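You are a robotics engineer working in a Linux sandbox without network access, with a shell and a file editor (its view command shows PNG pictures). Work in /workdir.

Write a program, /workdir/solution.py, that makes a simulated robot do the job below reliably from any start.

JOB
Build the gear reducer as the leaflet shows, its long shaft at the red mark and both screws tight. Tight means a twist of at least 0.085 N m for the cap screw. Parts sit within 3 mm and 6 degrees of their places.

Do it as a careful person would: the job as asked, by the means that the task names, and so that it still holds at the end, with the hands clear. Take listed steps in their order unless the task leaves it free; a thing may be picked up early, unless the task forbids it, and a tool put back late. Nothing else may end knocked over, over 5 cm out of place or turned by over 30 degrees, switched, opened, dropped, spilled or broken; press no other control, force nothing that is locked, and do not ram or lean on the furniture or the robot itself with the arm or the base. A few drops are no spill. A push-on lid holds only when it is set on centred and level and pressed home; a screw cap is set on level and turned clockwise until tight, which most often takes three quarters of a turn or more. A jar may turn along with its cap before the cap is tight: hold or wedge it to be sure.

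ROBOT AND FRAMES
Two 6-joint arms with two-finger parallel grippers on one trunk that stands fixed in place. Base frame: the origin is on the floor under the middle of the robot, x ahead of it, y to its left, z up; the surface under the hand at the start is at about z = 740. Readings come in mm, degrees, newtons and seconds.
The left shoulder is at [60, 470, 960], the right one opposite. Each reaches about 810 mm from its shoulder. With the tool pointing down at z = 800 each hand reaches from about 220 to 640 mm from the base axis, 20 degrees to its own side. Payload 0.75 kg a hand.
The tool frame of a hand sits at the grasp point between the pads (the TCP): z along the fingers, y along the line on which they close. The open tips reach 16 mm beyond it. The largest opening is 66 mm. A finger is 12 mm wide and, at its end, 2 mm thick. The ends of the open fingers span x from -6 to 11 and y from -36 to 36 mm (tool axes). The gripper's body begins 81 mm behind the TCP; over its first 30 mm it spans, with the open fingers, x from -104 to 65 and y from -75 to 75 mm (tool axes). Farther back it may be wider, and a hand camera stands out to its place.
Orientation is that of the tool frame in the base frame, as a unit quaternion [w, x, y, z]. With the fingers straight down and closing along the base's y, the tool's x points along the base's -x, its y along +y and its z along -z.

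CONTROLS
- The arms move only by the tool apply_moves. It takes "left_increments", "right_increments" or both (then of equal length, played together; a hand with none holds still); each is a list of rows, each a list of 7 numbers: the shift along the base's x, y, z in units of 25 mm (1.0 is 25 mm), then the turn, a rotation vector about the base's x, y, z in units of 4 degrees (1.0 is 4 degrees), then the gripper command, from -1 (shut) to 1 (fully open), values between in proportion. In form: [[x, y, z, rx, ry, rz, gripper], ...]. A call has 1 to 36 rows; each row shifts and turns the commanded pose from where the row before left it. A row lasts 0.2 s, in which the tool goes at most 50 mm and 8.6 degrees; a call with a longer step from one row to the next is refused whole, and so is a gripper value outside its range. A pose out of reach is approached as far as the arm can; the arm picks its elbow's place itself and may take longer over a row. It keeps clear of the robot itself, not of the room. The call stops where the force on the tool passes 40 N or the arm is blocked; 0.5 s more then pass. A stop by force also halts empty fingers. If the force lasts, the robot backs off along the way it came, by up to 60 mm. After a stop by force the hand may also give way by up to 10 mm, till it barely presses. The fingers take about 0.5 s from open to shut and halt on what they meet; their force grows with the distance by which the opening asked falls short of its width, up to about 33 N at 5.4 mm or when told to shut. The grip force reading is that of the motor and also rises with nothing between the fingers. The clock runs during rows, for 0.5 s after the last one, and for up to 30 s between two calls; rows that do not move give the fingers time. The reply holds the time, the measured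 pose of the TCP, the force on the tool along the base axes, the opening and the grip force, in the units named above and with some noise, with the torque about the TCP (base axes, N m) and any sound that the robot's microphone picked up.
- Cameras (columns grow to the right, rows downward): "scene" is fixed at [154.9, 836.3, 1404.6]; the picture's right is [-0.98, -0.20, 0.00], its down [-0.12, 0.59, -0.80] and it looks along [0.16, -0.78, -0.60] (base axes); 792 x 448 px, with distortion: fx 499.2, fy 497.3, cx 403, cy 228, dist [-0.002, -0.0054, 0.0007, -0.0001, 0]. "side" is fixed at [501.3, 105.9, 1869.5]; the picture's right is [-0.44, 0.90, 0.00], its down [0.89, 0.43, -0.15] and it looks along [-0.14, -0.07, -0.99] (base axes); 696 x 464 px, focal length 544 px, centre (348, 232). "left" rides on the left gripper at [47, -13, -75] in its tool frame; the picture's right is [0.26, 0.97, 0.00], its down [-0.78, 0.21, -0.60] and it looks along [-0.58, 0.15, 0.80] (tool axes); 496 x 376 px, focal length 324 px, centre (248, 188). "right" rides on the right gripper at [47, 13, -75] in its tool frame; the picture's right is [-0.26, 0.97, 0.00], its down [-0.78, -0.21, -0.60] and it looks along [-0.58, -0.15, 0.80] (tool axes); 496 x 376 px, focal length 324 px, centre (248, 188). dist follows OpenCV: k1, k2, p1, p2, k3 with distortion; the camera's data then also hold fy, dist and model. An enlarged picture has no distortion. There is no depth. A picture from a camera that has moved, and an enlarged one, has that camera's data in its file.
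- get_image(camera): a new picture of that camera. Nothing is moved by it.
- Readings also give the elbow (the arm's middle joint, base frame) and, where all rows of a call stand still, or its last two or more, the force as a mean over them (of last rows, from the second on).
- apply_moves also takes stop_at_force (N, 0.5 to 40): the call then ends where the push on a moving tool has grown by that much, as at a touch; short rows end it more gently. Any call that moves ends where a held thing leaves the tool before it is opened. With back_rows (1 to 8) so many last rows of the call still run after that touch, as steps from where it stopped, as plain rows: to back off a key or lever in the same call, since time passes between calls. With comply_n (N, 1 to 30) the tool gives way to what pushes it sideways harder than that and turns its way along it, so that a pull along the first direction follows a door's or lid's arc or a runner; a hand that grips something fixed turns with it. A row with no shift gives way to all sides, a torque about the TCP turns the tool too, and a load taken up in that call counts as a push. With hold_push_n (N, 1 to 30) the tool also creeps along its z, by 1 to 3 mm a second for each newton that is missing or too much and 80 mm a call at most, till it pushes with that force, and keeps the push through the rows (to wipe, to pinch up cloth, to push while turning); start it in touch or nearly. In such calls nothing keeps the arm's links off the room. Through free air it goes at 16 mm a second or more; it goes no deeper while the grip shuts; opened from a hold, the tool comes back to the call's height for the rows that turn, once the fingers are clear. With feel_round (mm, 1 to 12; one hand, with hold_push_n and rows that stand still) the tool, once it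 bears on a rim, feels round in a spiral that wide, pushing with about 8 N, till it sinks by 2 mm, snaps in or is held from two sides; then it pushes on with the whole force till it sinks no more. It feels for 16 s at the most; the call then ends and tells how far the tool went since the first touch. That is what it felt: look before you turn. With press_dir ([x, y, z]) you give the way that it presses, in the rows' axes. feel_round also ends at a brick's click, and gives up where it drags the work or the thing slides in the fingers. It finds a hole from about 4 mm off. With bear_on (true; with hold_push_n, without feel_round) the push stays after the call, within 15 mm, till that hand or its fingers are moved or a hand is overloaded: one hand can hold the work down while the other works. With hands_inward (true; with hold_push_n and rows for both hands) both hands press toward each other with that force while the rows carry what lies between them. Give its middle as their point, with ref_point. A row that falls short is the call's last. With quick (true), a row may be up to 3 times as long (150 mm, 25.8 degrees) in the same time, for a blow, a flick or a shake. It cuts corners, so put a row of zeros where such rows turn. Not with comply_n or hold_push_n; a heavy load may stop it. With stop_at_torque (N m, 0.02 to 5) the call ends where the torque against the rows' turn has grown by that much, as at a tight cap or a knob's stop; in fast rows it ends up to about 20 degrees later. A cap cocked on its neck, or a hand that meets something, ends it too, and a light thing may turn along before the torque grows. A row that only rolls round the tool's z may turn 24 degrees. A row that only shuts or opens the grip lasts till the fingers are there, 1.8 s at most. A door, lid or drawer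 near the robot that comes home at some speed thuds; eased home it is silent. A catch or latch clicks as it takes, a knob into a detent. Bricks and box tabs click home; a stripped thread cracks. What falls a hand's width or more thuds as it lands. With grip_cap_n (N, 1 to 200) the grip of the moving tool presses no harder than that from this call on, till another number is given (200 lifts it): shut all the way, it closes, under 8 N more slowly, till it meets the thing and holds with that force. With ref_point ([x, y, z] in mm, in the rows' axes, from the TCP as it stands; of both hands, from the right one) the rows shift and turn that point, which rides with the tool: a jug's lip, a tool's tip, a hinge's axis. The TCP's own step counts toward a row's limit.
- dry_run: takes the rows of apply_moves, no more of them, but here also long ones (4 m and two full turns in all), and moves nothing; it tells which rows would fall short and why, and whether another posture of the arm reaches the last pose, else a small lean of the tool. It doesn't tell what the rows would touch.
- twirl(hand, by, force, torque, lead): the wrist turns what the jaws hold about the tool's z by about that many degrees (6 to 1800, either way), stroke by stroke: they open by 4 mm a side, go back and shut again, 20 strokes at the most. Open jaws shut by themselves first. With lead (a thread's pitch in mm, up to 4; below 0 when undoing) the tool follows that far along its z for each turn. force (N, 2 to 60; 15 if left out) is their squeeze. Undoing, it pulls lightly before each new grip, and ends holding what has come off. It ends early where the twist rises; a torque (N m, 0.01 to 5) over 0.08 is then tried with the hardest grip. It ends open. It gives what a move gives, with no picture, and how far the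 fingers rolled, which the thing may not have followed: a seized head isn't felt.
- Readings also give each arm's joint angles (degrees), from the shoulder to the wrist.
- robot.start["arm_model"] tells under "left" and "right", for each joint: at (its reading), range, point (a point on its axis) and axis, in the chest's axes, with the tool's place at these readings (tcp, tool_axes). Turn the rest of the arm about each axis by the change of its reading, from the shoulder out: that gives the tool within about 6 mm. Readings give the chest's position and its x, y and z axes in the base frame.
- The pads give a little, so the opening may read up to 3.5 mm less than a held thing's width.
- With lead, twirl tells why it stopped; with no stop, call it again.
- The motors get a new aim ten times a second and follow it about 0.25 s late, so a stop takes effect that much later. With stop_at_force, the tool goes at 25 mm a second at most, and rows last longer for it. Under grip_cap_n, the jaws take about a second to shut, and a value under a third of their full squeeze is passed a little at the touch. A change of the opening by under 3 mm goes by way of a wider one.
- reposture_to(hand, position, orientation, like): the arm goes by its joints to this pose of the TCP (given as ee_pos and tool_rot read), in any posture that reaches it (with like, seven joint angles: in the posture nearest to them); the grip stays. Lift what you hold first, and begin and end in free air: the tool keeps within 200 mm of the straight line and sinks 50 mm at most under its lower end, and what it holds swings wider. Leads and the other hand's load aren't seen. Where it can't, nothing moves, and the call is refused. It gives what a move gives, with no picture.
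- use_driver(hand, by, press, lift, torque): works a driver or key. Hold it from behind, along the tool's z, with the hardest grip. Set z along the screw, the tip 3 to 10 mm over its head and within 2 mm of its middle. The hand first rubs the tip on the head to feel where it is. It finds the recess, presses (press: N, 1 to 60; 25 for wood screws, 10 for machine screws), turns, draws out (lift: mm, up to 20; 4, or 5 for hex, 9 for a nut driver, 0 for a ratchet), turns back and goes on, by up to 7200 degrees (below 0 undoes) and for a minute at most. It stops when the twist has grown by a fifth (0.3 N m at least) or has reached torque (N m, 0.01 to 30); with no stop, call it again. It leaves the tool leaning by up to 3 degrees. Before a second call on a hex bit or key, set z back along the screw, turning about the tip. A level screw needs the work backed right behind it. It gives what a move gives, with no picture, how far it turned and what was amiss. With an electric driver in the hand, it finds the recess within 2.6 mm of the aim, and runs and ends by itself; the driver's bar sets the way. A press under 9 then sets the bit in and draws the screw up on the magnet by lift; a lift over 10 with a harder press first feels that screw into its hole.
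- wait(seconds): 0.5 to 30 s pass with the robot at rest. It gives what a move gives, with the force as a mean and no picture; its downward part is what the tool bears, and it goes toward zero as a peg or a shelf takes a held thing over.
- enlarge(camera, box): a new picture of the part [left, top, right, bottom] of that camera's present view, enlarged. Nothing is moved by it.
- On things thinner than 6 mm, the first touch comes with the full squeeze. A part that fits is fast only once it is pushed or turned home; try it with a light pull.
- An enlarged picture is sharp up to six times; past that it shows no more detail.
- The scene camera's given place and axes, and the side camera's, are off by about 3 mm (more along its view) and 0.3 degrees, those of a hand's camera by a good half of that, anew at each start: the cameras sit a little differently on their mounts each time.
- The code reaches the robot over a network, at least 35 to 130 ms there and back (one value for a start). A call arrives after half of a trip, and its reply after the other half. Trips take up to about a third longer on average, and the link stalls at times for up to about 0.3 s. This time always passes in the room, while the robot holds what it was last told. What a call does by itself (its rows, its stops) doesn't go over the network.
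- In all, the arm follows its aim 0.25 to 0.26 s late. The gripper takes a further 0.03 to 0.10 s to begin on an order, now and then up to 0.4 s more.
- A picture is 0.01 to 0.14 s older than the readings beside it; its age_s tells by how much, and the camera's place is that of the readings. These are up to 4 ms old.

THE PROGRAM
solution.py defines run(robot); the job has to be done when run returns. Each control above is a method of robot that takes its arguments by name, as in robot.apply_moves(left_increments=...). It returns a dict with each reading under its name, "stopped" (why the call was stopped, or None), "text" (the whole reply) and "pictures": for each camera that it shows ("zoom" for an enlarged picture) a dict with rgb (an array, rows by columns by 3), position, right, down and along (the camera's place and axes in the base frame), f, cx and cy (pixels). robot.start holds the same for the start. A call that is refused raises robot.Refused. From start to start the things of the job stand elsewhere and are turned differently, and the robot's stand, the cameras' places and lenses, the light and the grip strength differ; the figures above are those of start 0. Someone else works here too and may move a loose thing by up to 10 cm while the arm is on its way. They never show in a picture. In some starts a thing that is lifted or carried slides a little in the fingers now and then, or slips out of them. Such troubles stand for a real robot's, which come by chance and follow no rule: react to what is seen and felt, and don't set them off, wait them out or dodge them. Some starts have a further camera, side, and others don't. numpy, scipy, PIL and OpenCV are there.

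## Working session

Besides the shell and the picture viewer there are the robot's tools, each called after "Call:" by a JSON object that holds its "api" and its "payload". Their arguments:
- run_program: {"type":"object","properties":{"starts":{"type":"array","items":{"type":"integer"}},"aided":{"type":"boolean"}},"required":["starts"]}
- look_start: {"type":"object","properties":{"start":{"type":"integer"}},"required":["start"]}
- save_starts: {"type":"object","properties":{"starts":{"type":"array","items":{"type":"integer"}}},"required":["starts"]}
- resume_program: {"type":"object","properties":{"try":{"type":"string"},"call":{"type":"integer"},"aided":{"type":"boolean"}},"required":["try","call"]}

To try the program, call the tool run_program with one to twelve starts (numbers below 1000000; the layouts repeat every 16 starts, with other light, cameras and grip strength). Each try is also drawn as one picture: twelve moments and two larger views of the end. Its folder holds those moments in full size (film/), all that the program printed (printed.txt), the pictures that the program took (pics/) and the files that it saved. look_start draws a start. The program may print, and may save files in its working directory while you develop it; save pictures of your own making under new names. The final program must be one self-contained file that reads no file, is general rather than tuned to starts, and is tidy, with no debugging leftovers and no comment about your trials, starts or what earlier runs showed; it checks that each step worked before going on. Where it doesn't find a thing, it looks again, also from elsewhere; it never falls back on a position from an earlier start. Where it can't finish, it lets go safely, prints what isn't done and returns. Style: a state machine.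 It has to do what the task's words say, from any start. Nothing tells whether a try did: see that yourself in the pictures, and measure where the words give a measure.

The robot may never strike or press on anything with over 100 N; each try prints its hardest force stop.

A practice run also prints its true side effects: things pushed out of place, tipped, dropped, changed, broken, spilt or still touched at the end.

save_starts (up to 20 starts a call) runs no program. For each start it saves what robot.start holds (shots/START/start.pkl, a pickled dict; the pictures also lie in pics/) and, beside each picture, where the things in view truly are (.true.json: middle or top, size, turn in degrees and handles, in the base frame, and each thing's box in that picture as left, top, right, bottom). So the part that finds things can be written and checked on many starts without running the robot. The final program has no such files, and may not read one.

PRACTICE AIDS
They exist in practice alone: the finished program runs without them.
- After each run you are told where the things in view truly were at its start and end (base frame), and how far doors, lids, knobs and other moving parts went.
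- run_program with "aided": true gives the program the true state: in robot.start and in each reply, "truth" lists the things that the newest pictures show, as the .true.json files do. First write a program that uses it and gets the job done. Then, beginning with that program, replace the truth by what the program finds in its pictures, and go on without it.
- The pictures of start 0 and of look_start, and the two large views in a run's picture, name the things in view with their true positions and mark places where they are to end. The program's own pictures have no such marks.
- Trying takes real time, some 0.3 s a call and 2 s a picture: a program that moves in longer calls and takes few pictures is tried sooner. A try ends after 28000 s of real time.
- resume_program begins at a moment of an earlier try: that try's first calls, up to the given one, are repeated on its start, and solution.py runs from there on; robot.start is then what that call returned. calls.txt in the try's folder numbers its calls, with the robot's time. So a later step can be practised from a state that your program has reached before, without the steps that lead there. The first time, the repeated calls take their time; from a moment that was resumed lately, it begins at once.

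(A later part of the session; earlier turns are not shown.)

```bash
cd /workdir; cat src/30_edges.py; cat src/50_bench.py
```

```text
# ---------------------------------------------------------------- fitting edge models to pictures
# An edge sample is a row of twelve numbers: point, tangent, outward direction, and the change of colour
# that is expected on going outward (zeros for any change).

ANY, LIGHTER, DARKER = np.zeros(3), np.full(3, 0.577), np.full(3, -0.577)
OFF_RED, OFF_GREEN = np.array([-0.82, 0.41, 0.41]), np.array([0.75, -0.65, -0.1])
OFF_BLUE, OFF_YELLOW = np.array([0.5, 0.3, -0.8]), np.array([-0.55, -0.25, 0.8])
PAINTS = {"red": (-20, 11, 0.25), "orange": (11, 28, 0.55), "yellow": (28, 62, 0.22), "green": (120, 180, 0.18),
          "blue": (212, 262, 0.15)}  # hue from, hue to, least saturation


def samples(points, tangents, outward, change):
    return np.hstack(np.broadcast_arrays(np.asarray(points, float), tangents, outward, change))


def segment(a, b, outward, change, count):
    a, b = np.asarray(a, float), np.asarray(b, float)
    share = (np.arange(count)[:, None] + 1) / (count + 1)
    return samples(a + (b - a) * share, (b - a) / norm(b - a), outward, change)


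def circle(radius, z, change, count=32, x=0.0, y=0.0):
    out = np.c_[unit(np.arange(count) * 360 / count), np.zeros(count)]
    return samples(radius * out + [x, y, z], np.cross([0, 0, 1], out), out, change)


def flanks(eye, radius, z0, z1, change, count=8, x=0.0, y=0.0):
    """The two straight outlines of a cylinder."""
    toward = eye[:2] - [x, y]
    heading = np.degrees(np.arctan2(toward[1], toward[0]))
    spread = np.degrees(np.arccos(min(radius / max(norm(toward), 1e-6), 1)))
    return np.vstack([segment([*(radius * out + [x, y]), z0], [*(radius * out + [x, y]), z1], [*out, 0], change, count)
                      for out in unit([heading - spread, heading + spread])])


def contour(eye, outline, z0, z1, change, step=5.0, hole=False):
    """The outline of an upright prism or hole: its foot where the wall faces the eye, elsewhere its top."""
    side = np.roll(outline, -1, axis=0) - outline
    length = norm(side, axis=1)
    counts = np.ceil(length / step).astype(int)
    index = np.repeat(np.arange(len(outline)), counts)
    share = (np.arange(len(index)) - np.repeat(np.cumsum(counts) - counts, counts) + 1) / (counts[index] + 1)
    points, along = outline[index] + side[index] * share[:, None], (side / length[:, None])[index]
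    out = along[:, ::-1] * ([-1, 1] if hole else [1, -1])
    z = np.where(((eye[:2] - points) * out).sum(1) > 0, z0, z1)
    return samples(np.c_[points, z], np.c_[along, 0 * z], np.c_[out, 0 * z], change)


def cylinder_outline(eye, radius, z0, z1, change, count=32):
    return contour(eye, polygon(radius / np.cos(np.pi / count), count), z0, z1, change, 99)


def near_side(eye, edges):
    return edges[((eye - edges[:, :3]) * edges[:, 6:9]).sum(1) > 0]


def hexagon(across_flats):
    return polygon(across_flats / np.sqrt(3), 6)


def hexagon_flanks(eye, across_flats, z0, z1, change, count):
    """The two straight outlines of a hexagonal bar."""
    corners = hexagon(across_flats)
    sight = corners - eye[:2]
    across = np.array([eye[1], -eye[0]]) / max(norm(eye[:2]), 1e-6)
    aside = sight @ across / norm(sight, axis=1)
    return np.vstack([segment([*corners[k], z0], [*corners[k], z1], [*(sign * across), 0], change, count)
                      for k, sign in ((aside.argmin(), -1), (aside.argmax(), 1))])


def moved(T, edges):
    return np.hstack([carry(T, edges[:, :3]), edges[:, 3:6] @ T[:3, :3].T, edges[:, 6:9] @ T[:3, :3].T, edges[:, 9:]])


def unhidden(points, eye, bodies, margin):
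    """Which points are in plain view; bodies are pairs of a pose and a solid."""
    seen = np.ones(len(points), bool)
    for T, solid in bodies:
        back = inv(T)
        seen &= ~solid.hides(carry(back, points), carry(back, [eye])[0], margin)
    return seen


class View:
    """A picture with its camera's pose and the bodies that may stand in its way."""

    def __init__(self, picture, T, screens=()):
        self.T, self.screens = T, list(screens)
        self.rgb = picture["rgb"]
        self.focal, self.centre = picture["f"], np.array([picture["cx"], picture["cy"]]) - 0.5
        self.size = np.array(self.rgb.shape[1::-1])

    @cached_property
    def smooth(self):
        return cv2.GaussianBlur(self.rgb.astype(np.float32), (0, 0), 0.7)

    def project(self, points):
        """Pixels of points given in the camera's frame."""
        return points[..., :2] / np.maximum(points[..., 2:], 1e-3) * self.focal + self.centre

    def pixels(self, points):
        return self.project(carry(inv(self.T), points))

    def inside(self, pixels, border=3):
        return ((pixels > border) & (pixels < self.size - 1 - border)).all(-1)

    def rays(self, pixels):
        pixels = np.asarray(pixels, float)
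        return np.concatenate([(pixels - self.centre) / self.focal, np.ones(pixels.shape[:-1] + (1,))], -1) @ self.T[:3, :3].T

    def on_level(self, pixels, z):
        rays = self.rays(pixels)
        return self.T[:3, 3] + rays * (z - self.T[2, 3]) / np.minimum(rays[..., 2:], -1e-6)

    def colours(self, pixels):
        pixels = pixels.astype(np.float32)
        return cv2.remap(self.smooth, pixels[..., 0], pixels[..., 1], cv2.INTER_LINEAR, borderMode=cv2.BORDER_REPLICATE)

    def patches(self, level):
        """The coloured parts of the picture, and those that stand out from the table: area on the level, paint, middle."""
        _, saturation, value = cv2.split(cv2.cvtColor(self.smooth, cv2.COLOR_RGB2HSV))
        grey = np.median(self.smooth[(saturation < 0.3) & (value >= np.percentile(value, 45))].reshape(-1, 3), 0)
        hue, saturation, value = cv2.split(cv2.cvtColor(self.smooth / (grey + 1), cv2.COLOR_RGB2HSV))
        for paint, (low, high, least) in PAINTS.items():
            yield from self.areas(paint, ((hue - low) % 360 < high - low) & (saturation > least) & (value > 0.3), level)
        odd = np.abs(self.smooth - cv2.medianBlur(self.rgb, 45)).max(-1) > 0.13 * grey.mean()
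        yield from self.areas("odd", cv2.morphologyEx(odd.astype(np.uint8), cv2.MORPH_CLOSE, np.ones((5, 5))), level)

    def areas(self, paint, mask, level):
        _, _, sizes, middles = cv2.connectedComponentsWithStats(mask.astype(np.uint8))
        for size, middle in zip(sizes[1:, -1], middles[1:]):
            corner, *sides = self.on_level(middle + [[0, 0], [1, 0], [0, 1]], level)
            yield size * norm(np.cross(*(sides - corner))), paint, middle

    def normals(self, T, edges):
        """Pixels and outward pixel directions of the edges of a model whose pose in the camera's frame is T."""
        pixels = self.project(carry(T, edges[:, :3]))
        along, out = (self.project(carry(T, edges[:, :3] + 0.05 * edges[:, k:k + 3])) - pixels for k in (3, 6))
        normal = along[..., ::-1] * [-1, 1] / (norm(along, axis=-1, keepdims=True) + 1e-12)
        return pixels, normal * np.where((normal * out).sum(-1, keepdims=True) < 0, -1, 1)

    def search(self, T, edges, reach):
        """Looks across each edge, up to reach pixels; returns the pixels found, the normals and the contrasts."""
        pixels, normal = self.normals(T, edges)
        offsets = np.arange(-np.ceil(reach) - 1.5, np.ceil(reach) + 1.6, 0.5)
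        across = pixels[:, None] + normal[:, None] * offsets[:, None]
        along = (normal[:, ::-1] * [1, -1])[:, None]
        profile = sum(self.colours(across + along * k) for k in (-1, 0, 1)) / 3
        strength, offsets = contrast(profile[:, 3:] - profile[:, :-3], edges[:, None, 9:]), offsets[2:-1] - 0.25
        left, middle, right = strength[:, :-2], strength[:, 1:-1], strength[:, 2:]
        peaks = np.where((middle >= left) & (middle >= right), np.sqrt(np.maximum(middle, 0)), 0)
        best = np.arange(len(edges)), np.argmax(peaks * np.exp(-0.5 * (offsets[1:-1] / reach) ** 2), 1)
        fraction = 0.5 * (left - right)[best] / np.minimum((left - 2 * middle + right)[best], -1e-6)
        offset = offsets[1:-1][best[1]] + 0.5 * np.clip(fraction, -1, 1)
        return pixels + normal * offset[:, None], normal, peaks[best] ** 2


def contrast(step, change):
    return np.where(change.any(-1), (step * change).sum(-1), norm(step, axis=-1) * 0.8)


class Match:
    """A model laid over a picture. Quality is the part of its edges in view that were found, share the part of all."""

    def __init__(self, T, quality=0.0, count=0, share=0.0, information=None):
        self.pose, self.quality, self.count, self.share, self.information = T, quality, count, share, information

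    def weights(self, slack):
        """Weights for a miss from this pose, allowing for some slack in the model."""
        return inv(np.linalg.cholesky(inv(self.information + 1e-4 * np.eye(6)) + np.diag(slack) ** 2))


def own_edges(model, eye):
    edges = model.edges(eye)
    return edges[unhidden(edges[:, :3], eye, model.bodies(), -0.45)]


def visible_edges(view, model, T, others):
    edges = own_edges(model, carry(inv(T), [view.T[:3, 3]])[0])
    points = carry(T, edges[:, :3])
    return edges[view.inside(view.pixels(points)) & unhidden(points, view.T[:3, 3], view.screens + others, 0.8)]


def slide(view, model, T, span, others):
    """Slides the model over the table, by up to span, to where its edges meet most contrast; gives score and pose."""
    edges = visible_edges(view, model, T, others)
    if len(edges) < 10:
        return 0.0, T
    edges = edges[np.linspace(0, len(edges) - 1, min(len(edges), 100)).astype(int)]
    local = inv(view.T) @ T
    points, (_, normal) = carry(local, edges[:, :3]), view.normals(local, edges)
    scale = view.focal / points[:, 2].mean()
    step = max(min(span / 8, model.grain), 1.2 / scale, span / 25)
    line = np.arange(-np.ceil(span / step), np.ceil(span / step) + 1) * step
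    shifts = np.column_stack(grid(line, line, [0.0]))
    pixels = view.project(points + (shifts @ view.T[:3, :3])[:, None])
    across = normal * max(1.5, 0.7 * step * scale)
    found = contrast(view.colours(pixels + across) - view.colours(pixels - across), edges[:, 9:])
    scores = np.sqrt(np.clip(found, 0, 60)).mean(1) - 0.3 * (norm(shifts, axis=1) / max(span, step)) ** 2
    return scores.max() * min(1, len(edges) / 40) ** 0.5, pose(p=shifts[scores.argmax()]) @ T


def refine(view, model, T, guess, spread, others, pivot):
    """Draws the model's edges onto those of the picture; spread says how far it may lie from the guess."""
    centre = shift(z=pivot)
    prior = np.diag(1 / np.where([1, 1, model.period, 1, 1, 1], spread, 0.01) ** 2)
    for stage, reach in enumerate((1.6, 1.6, 1.0, 0.6, 0.4, 0.4)):
        if stage in (0, 2):
            edges = visible_edges(view, model, T, others)
        if len(edges) < 10:
            return Match(T)
        scale = view.focal / carry(inv(view.T) @ T, edges[:, :3])[:, 2].mean()
        reach = max(reach * model.grain * scale, 5 * reach)
        noise = np.hypot(0.45, 0.1 * scale)
        found, normal, strength = view.search(inv(view.T) @ T, edges, reach)
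        for _ in range(4):
            local = inv(view.T) @ T
            points = carry(local, edges[:, :3])
            miss = ((found - view.project(points)) * normal).sum(1)
            pull = np.c_[normal, -(normal * points[:, :2]).sum(1) / points[:, 2]] * view.focal / points[:, 2:] @ local[:3, :3]
            slopes = np.c_[np.radians(np.cross(edges[:, :3] - centre[:3, 3], pull)), pull]
            weight = np.clip(strength / 12, 0, 1) / (1 + (miss / max(noise, reach / 3)) ** 2) / noise ** 2
            information = (slopes.T * weight) @ slopes * min(1, 40 / len(edges))
            step = np.linalg.solve(information + prior, (slopes.T * weight) @ miss * min(1, 40 / len(edges))
                                   - prior @ to_twist(inv(guess @ centre) @ T @ centre))
            T = T @ centre @ from_twist(step) @ inv(centre)
    good = (np.abs(miss) < 2 * noise) & (strength > 5)
    return Match(T, good.mean(), good.sum(), good.sum() / len(own_edges(model, carry(inv(T), [view.T[:3, 3]])[0])), information)


def fit(view, model, guesses, spread, span=0.0, others=(), pivot=0.0):
    """The best match of the model near the guess, or near any of several."""
    others = list(others)
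    starts = [slide(view, model, guess, span, others) + (guess,) for guess in np.reshape(guesses, (-1, 4, 4))]
    starts.sort(key=lambda start: -start[0])
    return max((refine(view, model, T, guess, spread, others, pivot) for _, T, guess in starts[:3]),
               key=lambda match: match.quality * np.sqrt(match.count))


# ---------------------------------------------------------------- what is known of the bench, and moving over it

DOWN = np.diag([-1.0, 1.0, -1.0])
TABLE = 740.0  # about; the calibration finds it
PLATFORM = (180.0, 830.0)  # the front and the top of the robot's own stand
LOOSELY = (6, 6, 90, 60, 60, 40)  # how far a fit may turn (degrees) and shift (mm) from its guess
ERROR_SPREAD = np.array([1.5] * 3 + [2.5] * 3 + [0.2] * 3 + [1.5] * 3 + [0.5, 0.5, 0.1, 5, 5, 2])  # of Arm.errors


def hand_pose(point, heading, pitch, lean=0.0):
    """The tool with its pinch at the point, its camera looking toward heading and its fingers pitched that way."""
    R = rot(2, heading) @ rot(0, lean) @ rot(1, -np.asarray(pitch)) @ DOWN
    pinch = PINCH + np.clip(np.asarray(pitch)[..., None] / 10, -3.5, 3.5) * [1, 0, 0]  # toward the pads' lower corner
    return pose(R, point - (R @ pinch[..., None])[..., 0])


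def surroundings(thing, margin):
    """Points round a thing, for an enlarged picture of it."""
    corners = np.vstack([carry(T, solid.corners) for T, solid in thing.bodies()])
    return np.vstack([corners + step for step in np.c_[margin * unit([0, 90, 180, 270]), np.zeros(4)]])


class Bench:
    def __init__(self, robot):
        self.robot = robot
        self.arms = [Arm(robot, "left"), Arm(robot, "right")]
        self.table = TABLE
        self.reducer = Thing(Assembly(), np.eye(4))
        self.things = []  # all that is known to stand on the table, the reducer included
        self.area = np.zeros((0, 2))  # points that are known to lie on the table
        self.fingers = {}
        self.mishaps = []  # tool poses at which something has gone wrong

    def bodies(self, without=None):
        return [body for thing in self.things if thing is not without for body in thing.bodies()]

    def all_of(self, shape):
        return [thing for thing in self.things if thing.shape is shape]

    def support(self, point, without=None):
        """The level of what lies under the point."""
        tops = [carry(T, solid.corners)[:, 2].max() for T, solid in self.bodies(without)
                if solid.hides(carry(inv(T), [[*point[:2], self.table]]), carry(inv(T), [[*point[:2], 2000]])[0], 0)[0]]
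        return max([self.table] + [top for top in tops if top < point[2] + 12])

    # ---- looking

    def view_from(self, arm, tool, picture=None):
        """What the arm's camera shows with the tool there; without a picture, only its geometry is of use."""
        view = View(picture or self.robot.start["pictures"][arm.side], tool @ arm.lens(), finger_bodies(tool, arm.opening()))
        view.tool = tool
        return view

    def look(self, arm, points=None):
        """A picture from the arm's camera, enlarged round the points if there are any."""
        if points is None:
            picture = self.robot.get_image(camera=arm.side)["pictures"][arm.side]
        else:
            whole = self.view_from(arm, arm.tool())
            pixels = np.clip(whole.pixels(points), 0, whole.size)
            half = whole.size * np.clip(((pixels.max(0) - pixels.min(0)) / whole.size).max(), 1 / 6, 1) / 2
            middle = np.clip((pixels.max(0) + pixels.min(0)) / 2, half, whole.size - half)
            box = np.r_[middle - half, middle + half].round(1).tolist()
            picture = self.robot.enlarge(camera=arm.side, box=box)["pictures"]["zoom"]
        snapshot(self, arm)  #dev
        return self.view_from(arm, arm.at(arm.inverse(camera_pose(picture) @ inv(arm.mount))), picture)

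    def measure_fingers(self, arm, picture):
        """Measures, in a whole picture, where the camera sits with respect to the open fingers."""
        match = fit(View(picture, arm.mount), Fingers(), np.eye(4), (0.15, 0.15, 0.15, 2, 2, 2), 4)
        if match.quality > 0.8:
            self.fingers[arm] = inv(arm.mount) @ match.pose, match.weights([0.1] * 3 + [0.15] * 3)
            arm.errors[6:12] = to_twist(inv(arm.mount) @ inv(match.pose) @ arm.mount)

    def calibrate(self, sightings):
        """Finds the joints' zeros, the cameras' seats, the table's height and the base's pose; gives what is left over.

        A sighting is the arm's number, its joint readings, the base's pose in the camera's frame and the weights of that."""
        sides, joints, seen, weights = (np.array(column) for column in zip(*sightings))

        def places(x):
            found = np.zeros_like(seen)
            for k, arm in enumerate(self.arms):
                arm.errors, own = x[18 * k:18 * k + 18], sides == k
                found[own] = arm.at(joints[own]) @ arm.lens() @ seen[own]
            return found

        def misses(x):
            bases = weights @ to_twist(inv(upright(x[36:39], x[39])) @ places(x))[..., None]
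            seats = [weight @ to_twist(arm.lens() @ fingers) for arm, (fingers, weight) in self.fingers.items()]
            return np.r_[x[:36] / np.tile(ERROR_SPREAD, 2), (x[38] - TABLE) / 2, np.ravel(seats), bases.ravel()]

        x = np.concatenate([arm.errors for arm in self.arms])
        first = places(x)[0]
        x = least_squares(misses, np.r_[x, first[:2, 3], self.table, yaw_of(first)], loss="soft_l1", f_scale=2.0, ftol=1e-4).x
        self.table, self.reducer.pose = x[38], upright(x[36:39], x[39])
        return np.sqrt(np.mean(misses(x)[37:] ** 2))

    # ---- moving

    def clearance(self, tools, points, limit=40.0, without=None):
        """For each tool pose, how near the points (tool frame) and the palm come to the table or to a thing."""
        world = carry(tools, points).reshape(-1, 3)
        nearest = np.minimum(np.minimum(world[:, 2] - self.table, limit), (world[:, ::2] - PLATFORM).max(1))
        for thing in self.things if len(world) else []:
            corners = surroundings(thing, limit)
            around = within(world, corners.min(0), corners.max(0) + limit)
            for T, solid in thing.bodies() if len(around) and thing is not without else []:
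                corners = carry(T, solid.corners)
                near = around[within(world[around], corners.min(0) - limit, corners.max(0) + limit)]
                nearest[near] = np.minimum(nearest[near], solid.depth(carry(inv(T), world[near])))
        spines = np.vstack([[0, 0, 0]] + [carry(T, solid.spine) for T, solid in self.bodies(without)])
        spines = carry(inv(tools), spines)[:, :, None]
        palm = np.maximum(PALM[:, ::2] - spines, spines - PALM[:, 1::2]).max(-1).min((1, 2)) - 6
        return np.minimum(nearest.reshape(len(tools), len(points)).min(-1), palm)

    def moving_points(self, arm):
        points = hand_points(max(arm.opening(), arm.grip))
        if arm.load:
            points = np.vstack([points] + [carry(arm.in_hand, solid.corners * [k, 1, 1])
                                           for solid in arm.load.solids for k in np.linspace(0, 1, 8)])
        return points

    def travel(self, arm, goal):
        """Takes the tool to the goal, in an arch as high as it takes to pass over the things."""
        start, end = arm.joints(arm.tool()), arm.joints(goal)
        share = np.linspace(0, 1, 25)[:, None]
        level = arm.at(start + (end - start) * share)
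        points = self.moving_points(arm)
        ends = self.clearance(level[[0, -1]], points)
        along = np.r_[0, np.cumsum(norm(np.diff(level[:, :3, 3], axis=0), axis=1))]
        wanted = np.minimum(25, np.minimum(ends[0] - 1 + along / 3, ends[1] - 1 + (along[-1] - along) / 3))
        options = []
        for top in self.table + np.arange(0, 300, 25):
            tools = level.copy()
            tools[:, 2, 3] = np.maximum(tools[:, 2, 3], top)
            path = arm.joints(tools)
            path[:, 2] = np.maximum(path[:, 2], min(start[2], end[2], 24))
            spare = (self.clearance(arm.at(path), points, 26) - wanted).min()
            options.append((min(spare, 0), -top, path))
            if spare >= 0:
                break
        path = max(options, key=lambda option: option[:2])[2]
        rise, fall = (np.linspace(a, b, 5) for a, b in ((start, path[0]), (path[-1], end)))
        if max(o[0] for o in options) < -2: say("   tight travel", arm.side, goal[:3, 3], max(o[:2] for o in options))  #dev
        if arm.follow(np.vstack([rise[1:], path[1:], fall[1:]]), 25.0 if arm.load else 35.0):
            raise Setback("the %s hand was stopped on its way" % arm.side)

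    def park(self, arm):
        """Takes the arm out to its own side, high over the table."""
        goal = hand_pose(np.r_[arm.shoulder[0] + 300, arm.shoulder[1] * 1.1, self.table + 240], 0, 0)
        if norm(arm.tool()[:3, 3] - goal[:3, 3]) > 40:
            self.travel(arm, goal)

    def make_way_for(self, arm):
        for other in self.arms:
            if other is not arm:
                self.park(other)

    def viewpoints(self, arm, point, distances, pitches, turns, leans=(0,), room=30.0):
        """The tool poses, of those asked for, from which the camera sees the point over the fingers and the hand is free."""
        distance, pitch, turn, lean = grid(distances, pitches, turns, leans)
        tools = hand_pose(np.zeros(3), arm.bearing(point) + turn, pitch, lean)
        sight = arm.mount[:3, 3] + (arm.mount[:3, :3] @ [0, -0.25, 0.97]) * distance[:, None]
        tools[:, :3, 3] = point - (tools[:, :3, :3] @ sight[..., None])[..., 0]
        tools = tools[arm.ease(tools) > 5]
        return tools[self.clearance(tools, self.moving_points(arm), room + 1) > room]
```

```bash
cd /workdir; cat src/40_shapes.py
```

```text
# ---------------------------------------------------------------- the shapes of the things
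# Each shape stands on its origin with z up.

def lying(angle, height):
    return pose(rot(1, angle), (0, 0, height))


class Shape:
    name = ""
    period = 0.0     # the turn after which it looks the same; 0 if it is round
    grain = 1.2      # about half the distance between its edges
    height = 0.0
    radius = 0.0     # of its footprint
    solids = ()
    width = 0.0      # between the fingers
    pinch = 0.0      # the height at which it is gripped
    grips = 10       # the steps, in degrees, in which the hand may be turned round it
    fits = 10        # and those in which it may be turned in its place
    mouths = ()      # where other things go into it or over it
    bore = None      # a model that tells its turn, where its own edges leave that open
    paint = None     # the colour by which it is first noticed,
    patch = (0, 0)   # the least and the most area of that colour,
    spot = (0, 0, 0)  # the middle of that area,
    span = 8.0       # and how far off that middle may seem to be
    rests = [np.eye(4)]  # the ways in which it can rest on a level

    def bodies(self):
        return [(np.eye(4), solid) for solid in self.solids]

    def lasting_edges(self, eye):
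        """The edges that stay where they are once it is seated, even as shafts turn and lean."""
        return self.edges(eye)

    def turns(self, T):
        """The turns about the vertical at which to try it, resting like T, when nothing is known of its turn."""
        period, radius = (self.period, self.radius) if tilt_of(T) < 45 else (360, max(self.radius, self.height / 2))
        count = int(period / np.degrees(1.8 * self.grain / radius)) + 1
        return (np.arange(count) - count // 2) * period / count


class Base(Shape):
    """The red mark lies at -x."""
    name, period, grain, height, radius = "base", 360.0, 2.5, 92.0, 144.0
    paint, patch, spot, span = "red", (300, 1300), (-116, -32, 15), 12.0
    plate, seats, posts = 14.0, (-60.0, 0.0, 60.0), (-118.0, 118.0)
    solids = [block(-135, 135, -50, 50, 0, 14.5)] + [cylinder(8, 15, 92, x) for x in posts]
    mouths = [(x, 0, 18) for x in seats] + [(x, 0, 92) for x in posts]

    def edges(self, eye):
        pockets = [contour(eye, rectangle(x - 24.7, x + 24.7, -29.75, 29.75), 15, 18, LIGHTER, 6, True) for x in self.seats]
        tops = [circle(r, 92, change, 12, x) for x in self.posts for r, change in ((2.7, LIGHTER), (7.85, DARKER))]
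        return np.vstack(pockets + tops + [contour(eye, rectangle(-95.4, 95.4, -36.85, 36.85), 15, 18, LIGHTER, 6),
                                           contour(eye, rectangle(-131.1, -101.1, -46, -18), 15.2, 15.2, OFF_RED, 5)])


class Housing(Shape):
    period, radius, pinch, fits, patch, spot = 180.0, 35.0, 12.5, 180, (1200, 4800), (0, 0, 8)

    def __init__(self, paint, change, height, boss):
        self.name, self.paint, self.change, self.height, self.boss = paint + " housing", paint, change, height, boss
        self.width, self.mouths = 2 * boss, [(0, 0, height)]
        self.solids = [prism(rounded(29, 24, 7.7), 0, 4.4), cylinder(boss, 4.4, height)]

    def edges(self, eye):
        return np.vstack([contour(eye, rounded(29, 24, 7.7), 0, 4.4, self.change, 3.5),
                          circle(14.58, self.height, ANY), circle(self.boss - 0.82, self.height, ANY)])


class Bearing(Shape):
    name, grain, height, radius, width, pinch = "bearing", 0.8, 12.0, 13.0, 26.0, 9.5
    paint, patch, spot, span = "red", (60, 480), (0, 0, 12), 6.0
    solids, mouths = [cylinder(13, 0, 12)], [(0, 0, 12)]

    def edges(self, eye):
        return np.vstack([circle(10.85, 12, OFF_RED), circle(7.2, 12, -OFF_RED, 24), circle(12.65, 12, DARKER),
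                          circle(5.6, 12, LIGHTER, 20)])


class Shaft(Shape):
    """A round foot, a collar, a hexagon and a round end; the long one has a thinner hexagon on top of that."""
    period, grain, radius, width, pinch, grips = 60.0, 0.8, 8.0, 11.6, 53.0, 60
    paint, patch, spot, span = "odd", (300, 2200), (0, 0, 42), 14.0
    rests, mouths = [np.eye(4), lying(92, 8.6)], [(0, 0, 80)]

    def __init__(self, name, collar, height, change):
        self.name, self.collar, self.height, self.change = name + " shaft", collar, height, change
        self.end = 80.5 if height > 81 else 78.6  # of the round part, below its chamfer
        self.solids = [cylinder(4.8, 2.4, 16), cylinder(8, 16.4, collar), prism(hexagon(11.6), collar, 65), cylinder(4.8, 65, self.end)]
        if height > 81:
            self.solids.append(prism(hexagon(7.2), self.end, height - 2.2))

    def edges(self, eye):
        change, collar, top = self.change, self.collar, self.height - 2.2
        edges = [near_side(eye, circle(4.8, 2.4, change, 16)), flanks(eye, 4.8, 2.4, 16, change, 3),
                 cylinder_outline(eye, 8, 16.4, collar - 0.4, change, 20),
                 near_side(eye, contour(eye, hexagon(11.6), collar, collar, ANY, 2.5)),
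                 hexagon_flanks(eye, 11.6, collar, 65, change, 6), contour(eye, hexagon(11.6), 65, 65, ANY, 1.5),
                 near_side(eye, circle(4.8, 67, ANY, 16)), flanks(eye, 4.8, 67, self.end, change, 3), circle(4.8, self.end, ANY, 20)]
        if collar > 20:
            edges += [flanks(eye, 8, 16.4, collar, change, 4), near_side(eye, circle(8, collar - 0.4, ANY, 20))]
        if top > 81:
            edges += [hexagon_flanks(eye, 7.2, 81, top, change, 4), contour(eye, hexagon(7.2), top, top, ANY, 1.5),
                      near_side(eye, contour(eye, hexagon(7.2), 81, 81, ANY, 1.5))]
        return np.vstack(edges)

    def lasting_edges(self, eye):
        return np.zeros((0, 12))


class Bore(Shape):
    """The hexagonal hole in a gear's hub."""
    period, grain, radius = 60.0, 0.8, 7.0

    def edges(self, eye):
        return contour(eye, hexagon(12.3), Gear.height, Gear.height, LIGHTER, 1.0)


class Gear(Shape):
    grain, height, disc, hub, width, pinch, fits, bore = 0.9, 22.0, 10.0, 14.0, 28.0, 16.5, 60, Bore()

    def __init__(self, name, teeth, paint, patch):
        self.name, self.period, self.radius = name + " gear", 360 / teeth, teeth + 2.0
        self.paint, self.patch, self.spot, self.span = paint, patch, (0, 0, 10), teeth / 3
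        tooth = [(-2.5, -2.0), (0, -1.4), (2, -0.55), (2, 0.55), (0, 1.4), (-2.5, 2.0)]
        self.outline = np.array([(teeth + out) * unit(k * self.period + np.degrees(side / teeth))
                                 for k in range(teeth) for out, side in tooth])
        self.solids = [cylinder(teeth + 2.3, 0, self.disc), cylinder(self.hub, self.disc, self.height)]

    def edges(self, eye):
        teeth = contour(eye, self.outline, self.disc, self.disc, ANY, 99)
        return np.vstack([teeth[np.isin(np.arange(len(teeth)) % 6, (1, 2, 3))], self.lasting_edges(eye)])

    def lasting_edges(self, eye):
        return circle(self.hub - 0.6, self.height, ANY, 40)


class Bar(Shape):
    name, period, grain, height, radius, width, pinch = "bridge bar", 180.0, 2.0, 10.0, 131.0, 28.0, 3.5
    paint, patch, spot, span = "yellow", (50, 300), (0, 0, 10), 7.0
    grips = fits = 180
    rests, mouths = [shift(z=11)], [(x, 0, 10) for x in Base.posts]
    solids = [block(-130, 130, -14, 14, 0, 10)]

    def edges(self, eye):
        return np.vstack([contour(eye, rectangle(-130, 130, -14, 14), 10, 10, ANY, 6)]
                         + [circle(7, 10, OFF_YELLOW, 16, x) for x in Base.seats]
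                         + [circle(3.3, 10, ANY, 10, x) for x in Base.posts])

    def lasting_edges(self, eye):
        return np.zeros((0, 12))


class Screw(Shape):
    name, grain, radius, shank, height, width, pinch = "screw", 0.8, 5.0, 36.0, 42.0, 9.7, 39.0
    paint, patch, spot = "odd", (100, 650), (0, 0, 24)
    rests = [np.eye(4), lying(86.8, 2.8)]
    solids = [cylinder(2.9, 0.5, shank), cylinder(4.8, shank, height)]

    def edges(self, eye):
        return np.vstack([cylinder_outline(eye, 4.83, self.shank + 0.2, self.height - 0.5, LIGHTER, 24),
                          flanks(eye, 4.83, self.shank, self.height - 0.5, LIGHTER, 3), circle(3.3, self.height, LIGHTER, 16),
                          cylinder_outline(eye, 2.9, 2.0, self.shank, LIGHTER, 12), flanks(eye, 2.9, 2, self.shank, LIGHTER, 10)])


class Wheel(Shape):
    name, height, radius, width, pinch = "hand wheel", 22.0, 21.0, 42.0, 14.5
    paint, patch, spot = "green", (800, 2800), (0, 0, 17)
    solids = [cylinder(9, 0, 10), cylinder(21, 10, 22)]

    def edges(self, eye):
        return np.vstack([cylinder_outline(eye, 20.9, 10.5, 21.5, OFF_GREEN, 48), circle(20.3, 22, ANY, 24)])


class Rack(Shape):
    """The wooden stand of the shafts."""
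    name, period, grain, height, radius = "rack", 360.0, 3.0, 22.0, 128.0
    paint, patch, spot, span = "yellow", (9000, 32000), (0, -30, 14), 36.0
    solids = ([block(-90, 90, -25, 25, 0, 22), block(-90, 90, -92, -25, 0, 6)]
              + [cylinder(radius, 6, top, x, -66) for x in Base.seats for radius, top in ((8, 10), (4.5, 22))])

    def edges(self, eye):
        return np.vstack([contour(eye, rectangle(-90, 90, -25, 25), 22, 22, ANY, 8),
                          contour(eye, rectangle(-90, 90, -92, -25), 6, 6, ANY, 8)])


class ToolBlock(Shape):
    """The metal stand of the screws, with the screwdriver in it."""
    name, period, grain, height, radius = "tool block", 360.0, 2.5, 130.0, 110.0
    paint, patch, spot, span = "orange", (500, 5500), (43, 0, 95), 18.0
    solids = [block(-65, 65, -29, 29, 0, 30), cylinder(18, 30, 132, 43)]

    def edges(self, eye):
        outline = rectangle(-65, 65, -29, 29)
        return np.vstack([contour(eye, outline, 30, 30, ANY, 6), contour(eye, outline, 0, 30, ANY, 12)]
                         + [contour(eye, polygon(4.9, 12) + [x, 0], 40, 46, LIGHTER) for x in (-43, -9)])


class Sticks(Shape):
    """What the bridge bar lies on at first."""
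    name, height, radius = "sticks", 12.0, 100.0
    solids = [block(x - 6, x + 6, -32, 32, 0, 12) for x in (-88, 88)]


class Assembly(Base):
    """The base with the things that sit on it; their poses count from the base."""
    grain = 1.5

    def __init__(self):
        self.things = []

    def bodies(self):
        return super().bodies() + [body for thing in self.things for body in thing.bodies()]

    def edges(self, eye):
        seated = [moved(thing.pose, thing.shape.lasting_edges(carry(inv(thing.pose), [eye])[0])) for thing in self.things]
        return np.vstack([super().edges(eye)] + seated + [flanks(eye, 8, 30, 88, ANY, 8, x) for x in self.posts])

    def mouth(self, along, level):
        """The mouth at that place that is nearest to the level, and the thing that it belongs to (None for the base)."""
        mouths = [(np.array(point, float), None) for point in self.mouths]
        mouths += [(carry(thing.pose, [point])[0], thing) for thing in self.things for point in thing.shape.mouths]
        return min(mouths, key=lambda mouth: abs(mouth[0][2] - level) + 1000 * (abs(mouth[0][0] - along) > 15))

    def partner(self, step):
        """The gear with which that of the step has to mesh, or None."""
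        return next((thing for thing in self.things if step.shape is LARGE_GEAR and thing.shape is SMALL_GEAR
                     and abs(thing.pose[2, 3] - step.place[2, 3]) < 9), None)


class Thing:
    def __init__(self, shape, T):
        self.shape, self.pose = shape, T

    def bodies(self):
        return [(self.pose @ T, solid) for T, solid in self.shape.bodies()]


BASE, BEARING, BAR, SCREW, WHEEL = Base(), Bearing(), Bar(), Screw(), Wheel()
RACK, TOOL_BLOCK, STICKS = Rack(), ToolBlock(), Sticks()
BLUE_HOUSING, GREEN_HOUSING = Housing("blue", OFF_BLUE, 22.75, 18.6), Housing("green", OFF_GREEN, 19.65, 20.5)
LONG_SHAFT, SHORT_SHAFT = Shaft("long", 19.0, 98.0, ANY), Shaft("short", 19.0, 81.0, LIGHTER)
STEPPED_SHAFT = Shaft("stepped", 41.0, 81.0, OFF_YELLOW)
SMALL_GEAR, LARGE_GEAR = Gear("small", 20, "red", (700, 2800)), Gear("large", 40, "yellow", (3000, 8500))
COMES_WITH = {  # what is found along with a shape, and where
    RACK: [(shape, upright([x, 0, 6], 30)) for shape, x in zip((STEPPED_SHAFT, LONG_SHAFT, SHORT_SHAFT), Base.seats)],
    TOOL_BLOCK: [(SCREW, shift(x, 0, 4)) for x in (-43, -9)],
    BAR: [(STICKS, shift(z=-12))]}


# ---------------------------------------------------------------- the hand, in the tool frame

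PINCH = np.array([3.0, 0.0, 14.0])  # where the fingers, which lean inward, meet a thing
FINGER = np.array([  # z, x from, x to, and inner and outer face counted from the tip's inner face
    [16, -2, 8, 0, 1.5], [0, -8, 13, 1, 7], [-20, -15, 19, 3, 15], [-35, -21, 25, 4, 23], [-50, -26, 32, 5.5, 27],
    [-72, -18, 22, 6, 27]])
PALM = np.array([(-18, 23, -75, 75, -104, -72), (43, 67, -25, 25, -93, -69), (-104, -35, -23, 23, -125, -81),
                 (-36, 36, -24, 24, -200, -100)])  # boxes: the rail, the camera, the drive and the wrist
FINGER_SOLIDS = [Solid([[x, side * y, z] for z, *row in FINGER for x in row[:2] for y in row[2:]]) for side in (-1, 1)]


class Fingers(Shape):
    """The outline of the open fingers as the hand's own camera sees it."""
    period, grain = 360.0, 2.0

    def edges(self, eye):
        left = np.vstack([segment([7, 32.77, 16], [-1.47, 32.77, 16], [0, -1, 1], LIGHTER, 8),
                          segment([-1.47, 32.77, 16], [-14.21, 36.24, -20], [-1, 0, 0], LIGHTER, 12),
                          segment([8.06, 35.66, 16], [13.49, 46.28, -10], [1, 0, 0], LIGHTER, 12)])
        return np.vstack([left, left * ([1, -1, 1] * 3 + [1, 1, 1])])


def finger_bodies(tool, opening):
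    return [(tool @ shift(y=side * opening / 2), solid) for side, solid in zip((-1, 1), FINGER_SOLIDS)]


def box_points(x0, x1, y0, y1, z0, z1, step):
    axes = [np.linspace(a, b, int(np.ceil((b - a) / step)) + 1) for a, b in ((x0, x1), (y0, y1), (z0, z1))]
    points = np.stack(np.meshgrid(*axes), -1).reshape(-1, 3)
    return points[((points == [x0, y0, z0]) | (points == [x1, y1, z1])).any(1)]


@lru_cache(16)
def hand_points(opening, tips=True):
    """Points spread over the hand's surface."""
    points = [box_points(*box, 15) for box in PALM]
    points = [box[box[:, 2] >= box[:, 2].max() - 70] for box in points]
    for z in np.arange(16 if tips else 8, -72, -8):
        x0, x1, inner, outer = (np.interp(-z, -FINGER[:, 0], column) for column in FINGER.T[1:])
        ring = box_points(x0, x1, inner + opening / 2, outer + opening / 2, z, z, 12)
        points += [ring, ring * [1, -1, 1]]
    return np.vstack(points)
```

```bash
cd /workdir; cat src/55_finding.py
```

```text
# ---------------------------------------------------------------- finding things

STANDING = (1, 1, 90, 20, 20, 4)
LYING = (8, 8, 8, 10, 10, 10)
NOTICED = (BEARING, BLUE_HOUSING, GREEN_HOUSING, SMALL_GEAR, LARGE_GEAR, WHEEL)  # even where they aren't looked for


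def is_upright(T):
    return tilt_of(T) < 45


def middle_of(thing):
    return carry(thing.pose, [[0, 0, thing.shape.height / 2]])[0]


def oriented(view, shape, T):
    """Of the poses that look like T by the shape's own edges, the one whose bore is turned as in the picture."""
    if shape.bore:
        match = fit(view, shape.bore, T @ spin(shape.bore.turns(T)), (0.1, 0.1, 90, 1, 1, 0.1), 1, pivot=shape.height)
        turns = np.arange(-90, 90, shape.period)
        if match.quality > 0.6:
            return T @ spin(turns[np.abs(wrap(turns - yaw_of(inv(T) @ match.pose), shape.bore.period)).argmin()])
    return T


def identify(bench, arm, view, shapes, pixel):
    """The thing, of one of these shapes, that shows as a patch at the pixel; or None."""
    spread = STANDING if bench.things else LOOSELY
    found = []
    for shape in shapes:
        for rest in shape.rests:
            spot = carry(rest, [shape.spot])[0]
            guesses = upright(view.on_level(pixel, bench.table + spot[2]), shape.turns(rest)) @ pose(p=-spot) @ rest
            found.append((fit(view, shape, guesses, spread if is_upright(rest) else LYING, shape.span), shape))
    confirmed = []
    for rough, shape in found:
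        if rough.quality > 0.4 and rough.share > 0.35:
            close = bench.look(arm, surroundings(Thing(shape, rough.pose), 12))
            match = fit(close, shape, rough.pose, spread if is_upright(rough.pose) else LYING, 4)
            match = fit(close, shape, match.pose, spread if is_upright(rough.pose) else LYING)
            say("  identify", shape.name, rough.quality, rough.share, match.quality, match.share, match.pose[:3, 3], yaw_of(match.pose), tilt_of(match.pose), show(shape.name, close, (shape, match.pose, ())))  #dev
            if match.quality > 0.6 and match.share > (0.7 if shape is BAR else 0.5):
                confirmed.append((match.count, Thing(shape, oriented(close, shape, match.pose))))
    return max(confirmed, key=lambda entry: entry[0])[1] if confirmed else None


def set_on_support(bench, thing, eye):
    """Moves a thing that was just seen along the line of sight, till it rests on what lies under it."""
    T = thing.pose
    if is_upright(T):
        level = bench.support(T[:3, 3], thing)
        if thing.shape is BAR and T[2, 3] > level + 6:
            level += STICKS.height
        thing.pose = upright(eye + (T[:3, 3] - eye) * (level - eye[2]) / (T[2, 3] - eye[2]), yaw_of(T))


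def register(bench, thing, wanted):
    """Enters a thing that was found: as a new one if one is missing, else as a known one that has been moved."""
    def distance(other):
        return norm(middle_of(other) - middle_of(thing))

    twin = min(bench.all_of(thing.shape), key=distance, default=None)
    if twin and distance(twin) < (15 if thing.shape in wanted else 125):
        twin.pose = thing.pose
    elif thing.shape is BASE:
        bench.reducer.pose = thing.pose
        bench.things.append(bench.reducer)
    elif thing.shape in wanted:
        bench.things.append(thing)
        if not len(bench.area):
            bench.things += [Thing(shape, thing.pose @ T) for shape, T in COMES_WITH.get(thing.shape, [])]


def notice(bench, arm, missing):
    """Takes a picture and enters what it shows and isn't known yet; missing tells which shapes are looked for."""
    view = bench.look(arm)
    view.screens += arm.held().bodies() if arm.load else []
    show("search", view)  #dev
    for area, paint, pixel in sorted(view.patches(bench.table + 12), key=lambda patch: -patch[0]):
        wanted, point = missing(), view.on_level(pixel, bench.table)
        shapes = [shape for shape in dict.fromkeys([*wanted, *(NOTICED if bench.things else ())])
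                  if shape.paint == paint and shape.patch[0] < area < shape.patch[1]]
        if not shapes or point[0] < 100 or min(norm(point[:2] - other.shoulder[:2]) for other in bench.arms) > 800:
            continue
        seated = [Thing(thing.shape, bench.reducer.pose @ thing.pose) for thing in bench.reducer.shape.things]
        known = [body for thing in bench.things + seated for body in thing.bodies()
                 if thing is not bench.reducer and paint in (thing.shape.paint, "odd")]
        if unhidden(point[None], view.T[:3, 3], view.screens + known, 1.0)[0]:
            thing = identify(bench, arm, view, shapes, pixel)
            if thing:
                set_on_support(bench, thing, view.T[:3, 3])
                register(bench, thing, wanted)


def search(bench, missing, near=None, looks=24):
    """Looks over the table from one place after another, first near the point, till nothing is missing."""
    cells = np.column_stack(grid(np.arange(190, 740, 30), np.arange(-630, 631, 30), [bench.table + 10]))
    interest = np.ones(len(cells)) if near is None else 0.003 + np.exp(-norm(cells[:, :2] - near[:2], axis=1) / 70)
    options = []
    for arm in bench.arms:
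        bearing, reach, pitch, turn = grid(np.arange(-72, 13, 12), (290, 390, 480), (-20, 0), (-30, 0, 30))
        bearing = bearing * np.sign(arm.shoulder[1])
        points = np.c_[arm.shoulder[:2] + reach[:, None] * unit(bearing), np.full(len(reach), bench.table + 250)]
        tools = hand_pose(points, bearing + turn, pitch)
        for tool in tools[arm.ease(tools) > 3]:
            view = bench.view_from(arm, tool)
            seen = view.inside(view.pixels(cells), 35) & (norm(cells - view.T[:3, 3], axis=1) < 480)
            seen[seen] = unhidden(cells[seen], view.T[:3, 3], finger_bodies(tool, MAX_OPENING), 7)
            options.append((arm, tool, seen))

    def gain(option):
        other, goal, covered = option
        return interest[covered].sum() / (1 + norm(goal[:3, 3] - other.tool()[:3, 3]) / 600 + 0.6 * (other is not arm))

    for _ in range(looks):
        if not missing():
            return
        arm, tool, seen = options.pop(int(np.argmax([gain(option) for option in options])))
        arm.grip = MAX_OPENING
        bench.make_way_for(arm)
        bench.travel(arm, tool)
        notice(bench, arm, missing)
        interest[seen] *= 0.15


def sight_loose(bench, arm, thing):
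    """Measures the pose of a loose thing near where it is taken to be; tells whether it is there."""
    shape, old = thing.shape, thing.pose
    view, others = bench.look(arm, surroundings(thing, 14)), bench.bodies(thing)
    turns = shape.turns(old)
    guesses = about(middle_of(thing), spin(turns[(np.abs(turns) < 9.1) | (np.ptp(turns) < 60)])) @ old
    for spread in ((1, 1, 90, 20, 20, 0.7), (3, 3, 90, 20, 20, 4)) if is_upright(old) else (LYING,):
        match = fit(view, shape, fit(view, shape, guesses, spread, 14, others).pose, spread, 0, others)
        if match.quality > 0.7:
            break
    T = match.pose
    level = min((old[2, 3], bench.support(T[:3, 3], thing)), key=lambda z: abs(z - T[2, 3]))
    if match.quality > 0.45 and abs(level - T[2, 3]) < 5 and tilt_of(T) < 6:
        eye = view.T[:3, 3]
        T = upright(eye + (T[:3, 3] - eye) * (level - eye[2]) / (T[2, 3] - eye[2]), yaw_of(T))
        match = fit(view, shape, T, (0.3, 0.3, 90, 20, 20, 1), 0, others, shape.pinch)
        T = upright([*carry(match.pose, [[0, 0, shape.pinch]])[0, :2], level], yaw_of(oriented(view, shape, match.pose)))
    say("  inspect", shape.name, match.quality, match.count, to_twist(inv(old) @ match.pose), yaw_of(T), show(shape.name, view, (shape, match.pose, others)), truth_near(bench, thing))  #dev
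    if match.quality < 0.48 or match.count < 14:
        return False
    thing.pose = T
    return True


def inspect(bench, arm, thing):
    """Measures a loose thing under the hand, if need be from elsewhere; takes it off the list if it isn't there."""
    if not any(sight_loose(bench, arm, thing) for _ in chain([None], other_views(bench, arm, middle_of(thing), 1))):
        bench.things.remove(thing)
        raise Lost(thing.shape, thing.pose[:3, 3], "isn't where it was")


def sight_load(bench, arm):
    """Measures how the load sits in the fingers, where it may have slid or swivelled; tells whether that worked."""
    shape = arm.load
    slides = shift(z=-np.arange(0, shape.height - shape.pinch + 1, 5.0))
    view = bench.look(arm, np.vstack([surroundings(Thing(shape, arm.held().pose @ T), 6) for T in slides[[0, -1]]]))
    others, spread = bench.bodies(), (3, 3, 3, 2, 2, 2)

    def best(poses):
        rough = fit(view, shape, view.tool @ poses, spread, 3, others, shape.pinch)
        return fit(view, shape, rough.pose, spread, 0, others, shape.pinch)

    match = best(arm.in_hand)
    if match.quality < 0.7:
        swivels = about(PINCH, pose(rot(1, np.arange(-24, 25, 8.0))))
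        other = best(swivels[:, None] @ arm.in_hand @ slides)
        match = other if other.quality > match.quality + 0.12 and other.count > match.count else match
    say("  held", match.quality, match.count, to_twist(inv(view.tool @ arm.in_hand @ shift(z=shape.pinch)) @ match.pose @ shift(z=shape.pinch)), arm.opening(), show("held", view, (shape, match.pose, others)))  #dev
    if match.quality > 0.5 and match.count > 15:
        arm.in_hand = inv(view.tool) @ match.pose
        return True
    return False


def sight_base(bench, arm, point, wide=False):
    """Measures the reducer's pose in a picture of the part round the point; tells whether enough of it showed."""
    reducer, old = bench.reducer, bench.reducer.pose
    view = bench.look(arm, None if wide else point + box_points(-70, 70, -70, 70, -30, 0, 140))
    others = (Thing(arm.load, view.tool @ arm.in_hand).bodies() if arm.load else []) + bench.bodies(reducer)
    match = fit(view, reducer.shape, old, (0.3, 0.3, 1.5, 4, 4, 1), 5, others)
    if wide and match.quality < 0.6:
        for span, turns in ((25, np.arange(-8, 9, 2)), (110, np.arange(-30, 31, 3))):
            rough = fit(view, reducer.shape, old @ spin(turns), (0.3, 0.3, 9, 90, 90, 1), span, others)
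            other = fit(view, reducer.shape, rough.pose, (0.3, 0.3, 1.5, 4, 4, 1), 5, others)
            match = other if other.count > match.count and match.quality < 0.6 else match
    say("  base", match.quality, match.count, to_twist(inv(old) @ match.pose), show("base", view, (reducer.shape, match.pose, others)))  #dev
    if match.quality > 0.5 and match.count > 45:
        here = carry(inv(old), [point])
        reducer.pose = upright([0, 0, old[2, 3]], yaw_of(match.pose))
        reducer.pose[:2, 3] += (carry(match.pose, here) - carry(reducer.pose, here))[0, :2]
        return True
    return False


def other_views(bench, arm, point, count):
    """Takes the arm to one place after another from which its camera sees the point."""
    for distance, turn in ((260, -35), (260, 35), (340, 0), (220, 0))[:count]:
        tools = bench.viewpoints(arm, point, (distance, distance + 40), (0, 15, 30), turn + np.array([-15, 0, 15]))
        if len(tools):
            bench.travel(arm, tools[arm.ease(tools).argmax()])
            yield


def find_reducer(bench, arm):
    middle = bench.reducer.pose[:3, 3] + [0, 0, 40]
    if not any(sight_base(bench, arm, middle, wide=True) for _ in other_views(bench, arm, middle, 4)):
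        raise Setback("the base isn't where it was")


def sight_seated(bench, arm, step, thing):
    """Measures the pose of a thing that was let go in its place; gives its turn and shift from there, or None."""
    reducer, shape = bench.reducer, thing.shape
    place = step.place @ spin(yaw_of(inv(reducer.pose @ step.place) @ thing.pose))
    expected = Thing(shape, reducer.pose @ place)
    view, others = bench.look(arm, surroundings(expected, 40)), bench.bodies()
    frame = fit(view, reducer.shape, reducer.pose, (0.3, 0.3, 1, 3, 3, 1), 3, expected.bodies() + bench.bodies(reducer))
    P = (frame.pose if frame.quality > 0.5 and frame.count > 30 else reducer.pose) @ place
    turned = P @ spin(shape.turns(P) if shape.period < 180 else np.zeros(1))

    def best(heights, spread):
        rough = fit(view, shape, turned[:, None] @ shift(z=heights), spread, 2, others, shape.pinch)
        return fit(view, shape, rough.pose, spread, 0, others, shape.pinch)

    match = seated = best([0.0], (1, 1, 5, 1.5, 1.5, 1))
    free = best(np.arange(0, step.entry + 3, 4.0), (4, 4, 5, 2, 2, 4))
    if free.quality > seated.quality + 0.1 and free.count > seated.count:
        match = free
    miss = to_twist(inv(P) @ match.pose)
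    say("  seated", frame.quality, frame.count, "|", seated.quality, seated.count, to_twist(inv(P) @ seated.pose), "|", free.quality, free.count, to_twist(inv(P) @ free.pose), show("check", view, (shape, match.pose, others), (reducer.shape, frame.pose, expected.bodies())), truth_near(bench, thing))  #dev
    if match.quality < 0.5 or match.count < 14:
        return None
    thing.pose = expected.pose @ inv(P) @ match.pose
    return miss


def check_seated(bench, arm, step, thing):
    """Whether a thing that was let go sits in its place; where the first picture leaves a doubt, more are taken."""
    place = bench.reducer.pose @ step.place
    views, doubts = other_views(bench, arm, place[:3, 3] + [0, 0, thing.shape.height], 3), 0
    for _ in chain([None], views):
        miss = sight_seated(bench, arm, step, thing)
        if miss is None:
            continue
        if abs(miss[5]) < step.slop and norm(miss[3:5]) < 3.5 and norm(miss[:2]) < 3.5:
            top = carry(thing.pose, [[0, 0, thing.shape.height]])[0]
            thing.pose = upright([*top[:2], place[2, 3]], yaw_of(thing.pose))
            return True
        doubts += 1
        if doubts > 1:
            break
    return False


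def sight_part(bench, arm, thing):
    """Measures anew a thing in the reducer, which may have turned, leant over or, being a screw, sunk."""
    reducer, shape = bench.reducer, thing.shape
    guess = Thing(shape, reducer.pose @ thing.pose)
    points = surroundings(guess, 8)
    points[:, 2] = np.maximum(points[:, 2], points[:, 2].max() - 30)
    view = bench.look(arm, points)
    others = [(reducer.pose @ T, solid) for other in [Thing(BASE, np.eye(4))] + reducer.shape.things
              if other is not thing for T, solid in other.bodies()] + (arm.held().bodies() if arm.load else [])
    heights = np.array([-2.0, 0.0, 2.0]) if shape is SCREW else np.zeros(1)
    guesses = guess.pose @ spin(shape.turns(guess.pose) if shape.period < 180 else np.zeros(1))[:, None] @ shift(z=heights)
    spread = (0.5, 0.5, 5, 2, 2, 0.5 + heights[-1])
    match = fit(view, shape, guesses, spread, 3, others, shape.height)
    match = fit(view, shape, match.pose, spread, 0, others, shape.height)
    T = inv(reducer.pose) @ match.pose
    say("   part", shape.name, match.quality, match.count, carry(T, [[0, 0, shape.height]])[0], yaw_of(T), "was", thing.pose[:2, 3], yaw_of(thing.pose), show("part", view, (shape, match.pose, others)))  #dev
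    if match.quality > 0.55 and match.count > 14:
        level = max(T[2, 3], SCREW_SEAT - 1) if shape is SCREW else thing.pose[2, 3]
        thing.pose = upright([*carry(T, [[0, 0, shape.height]])[0, :2], level], yaw_of(T))
```

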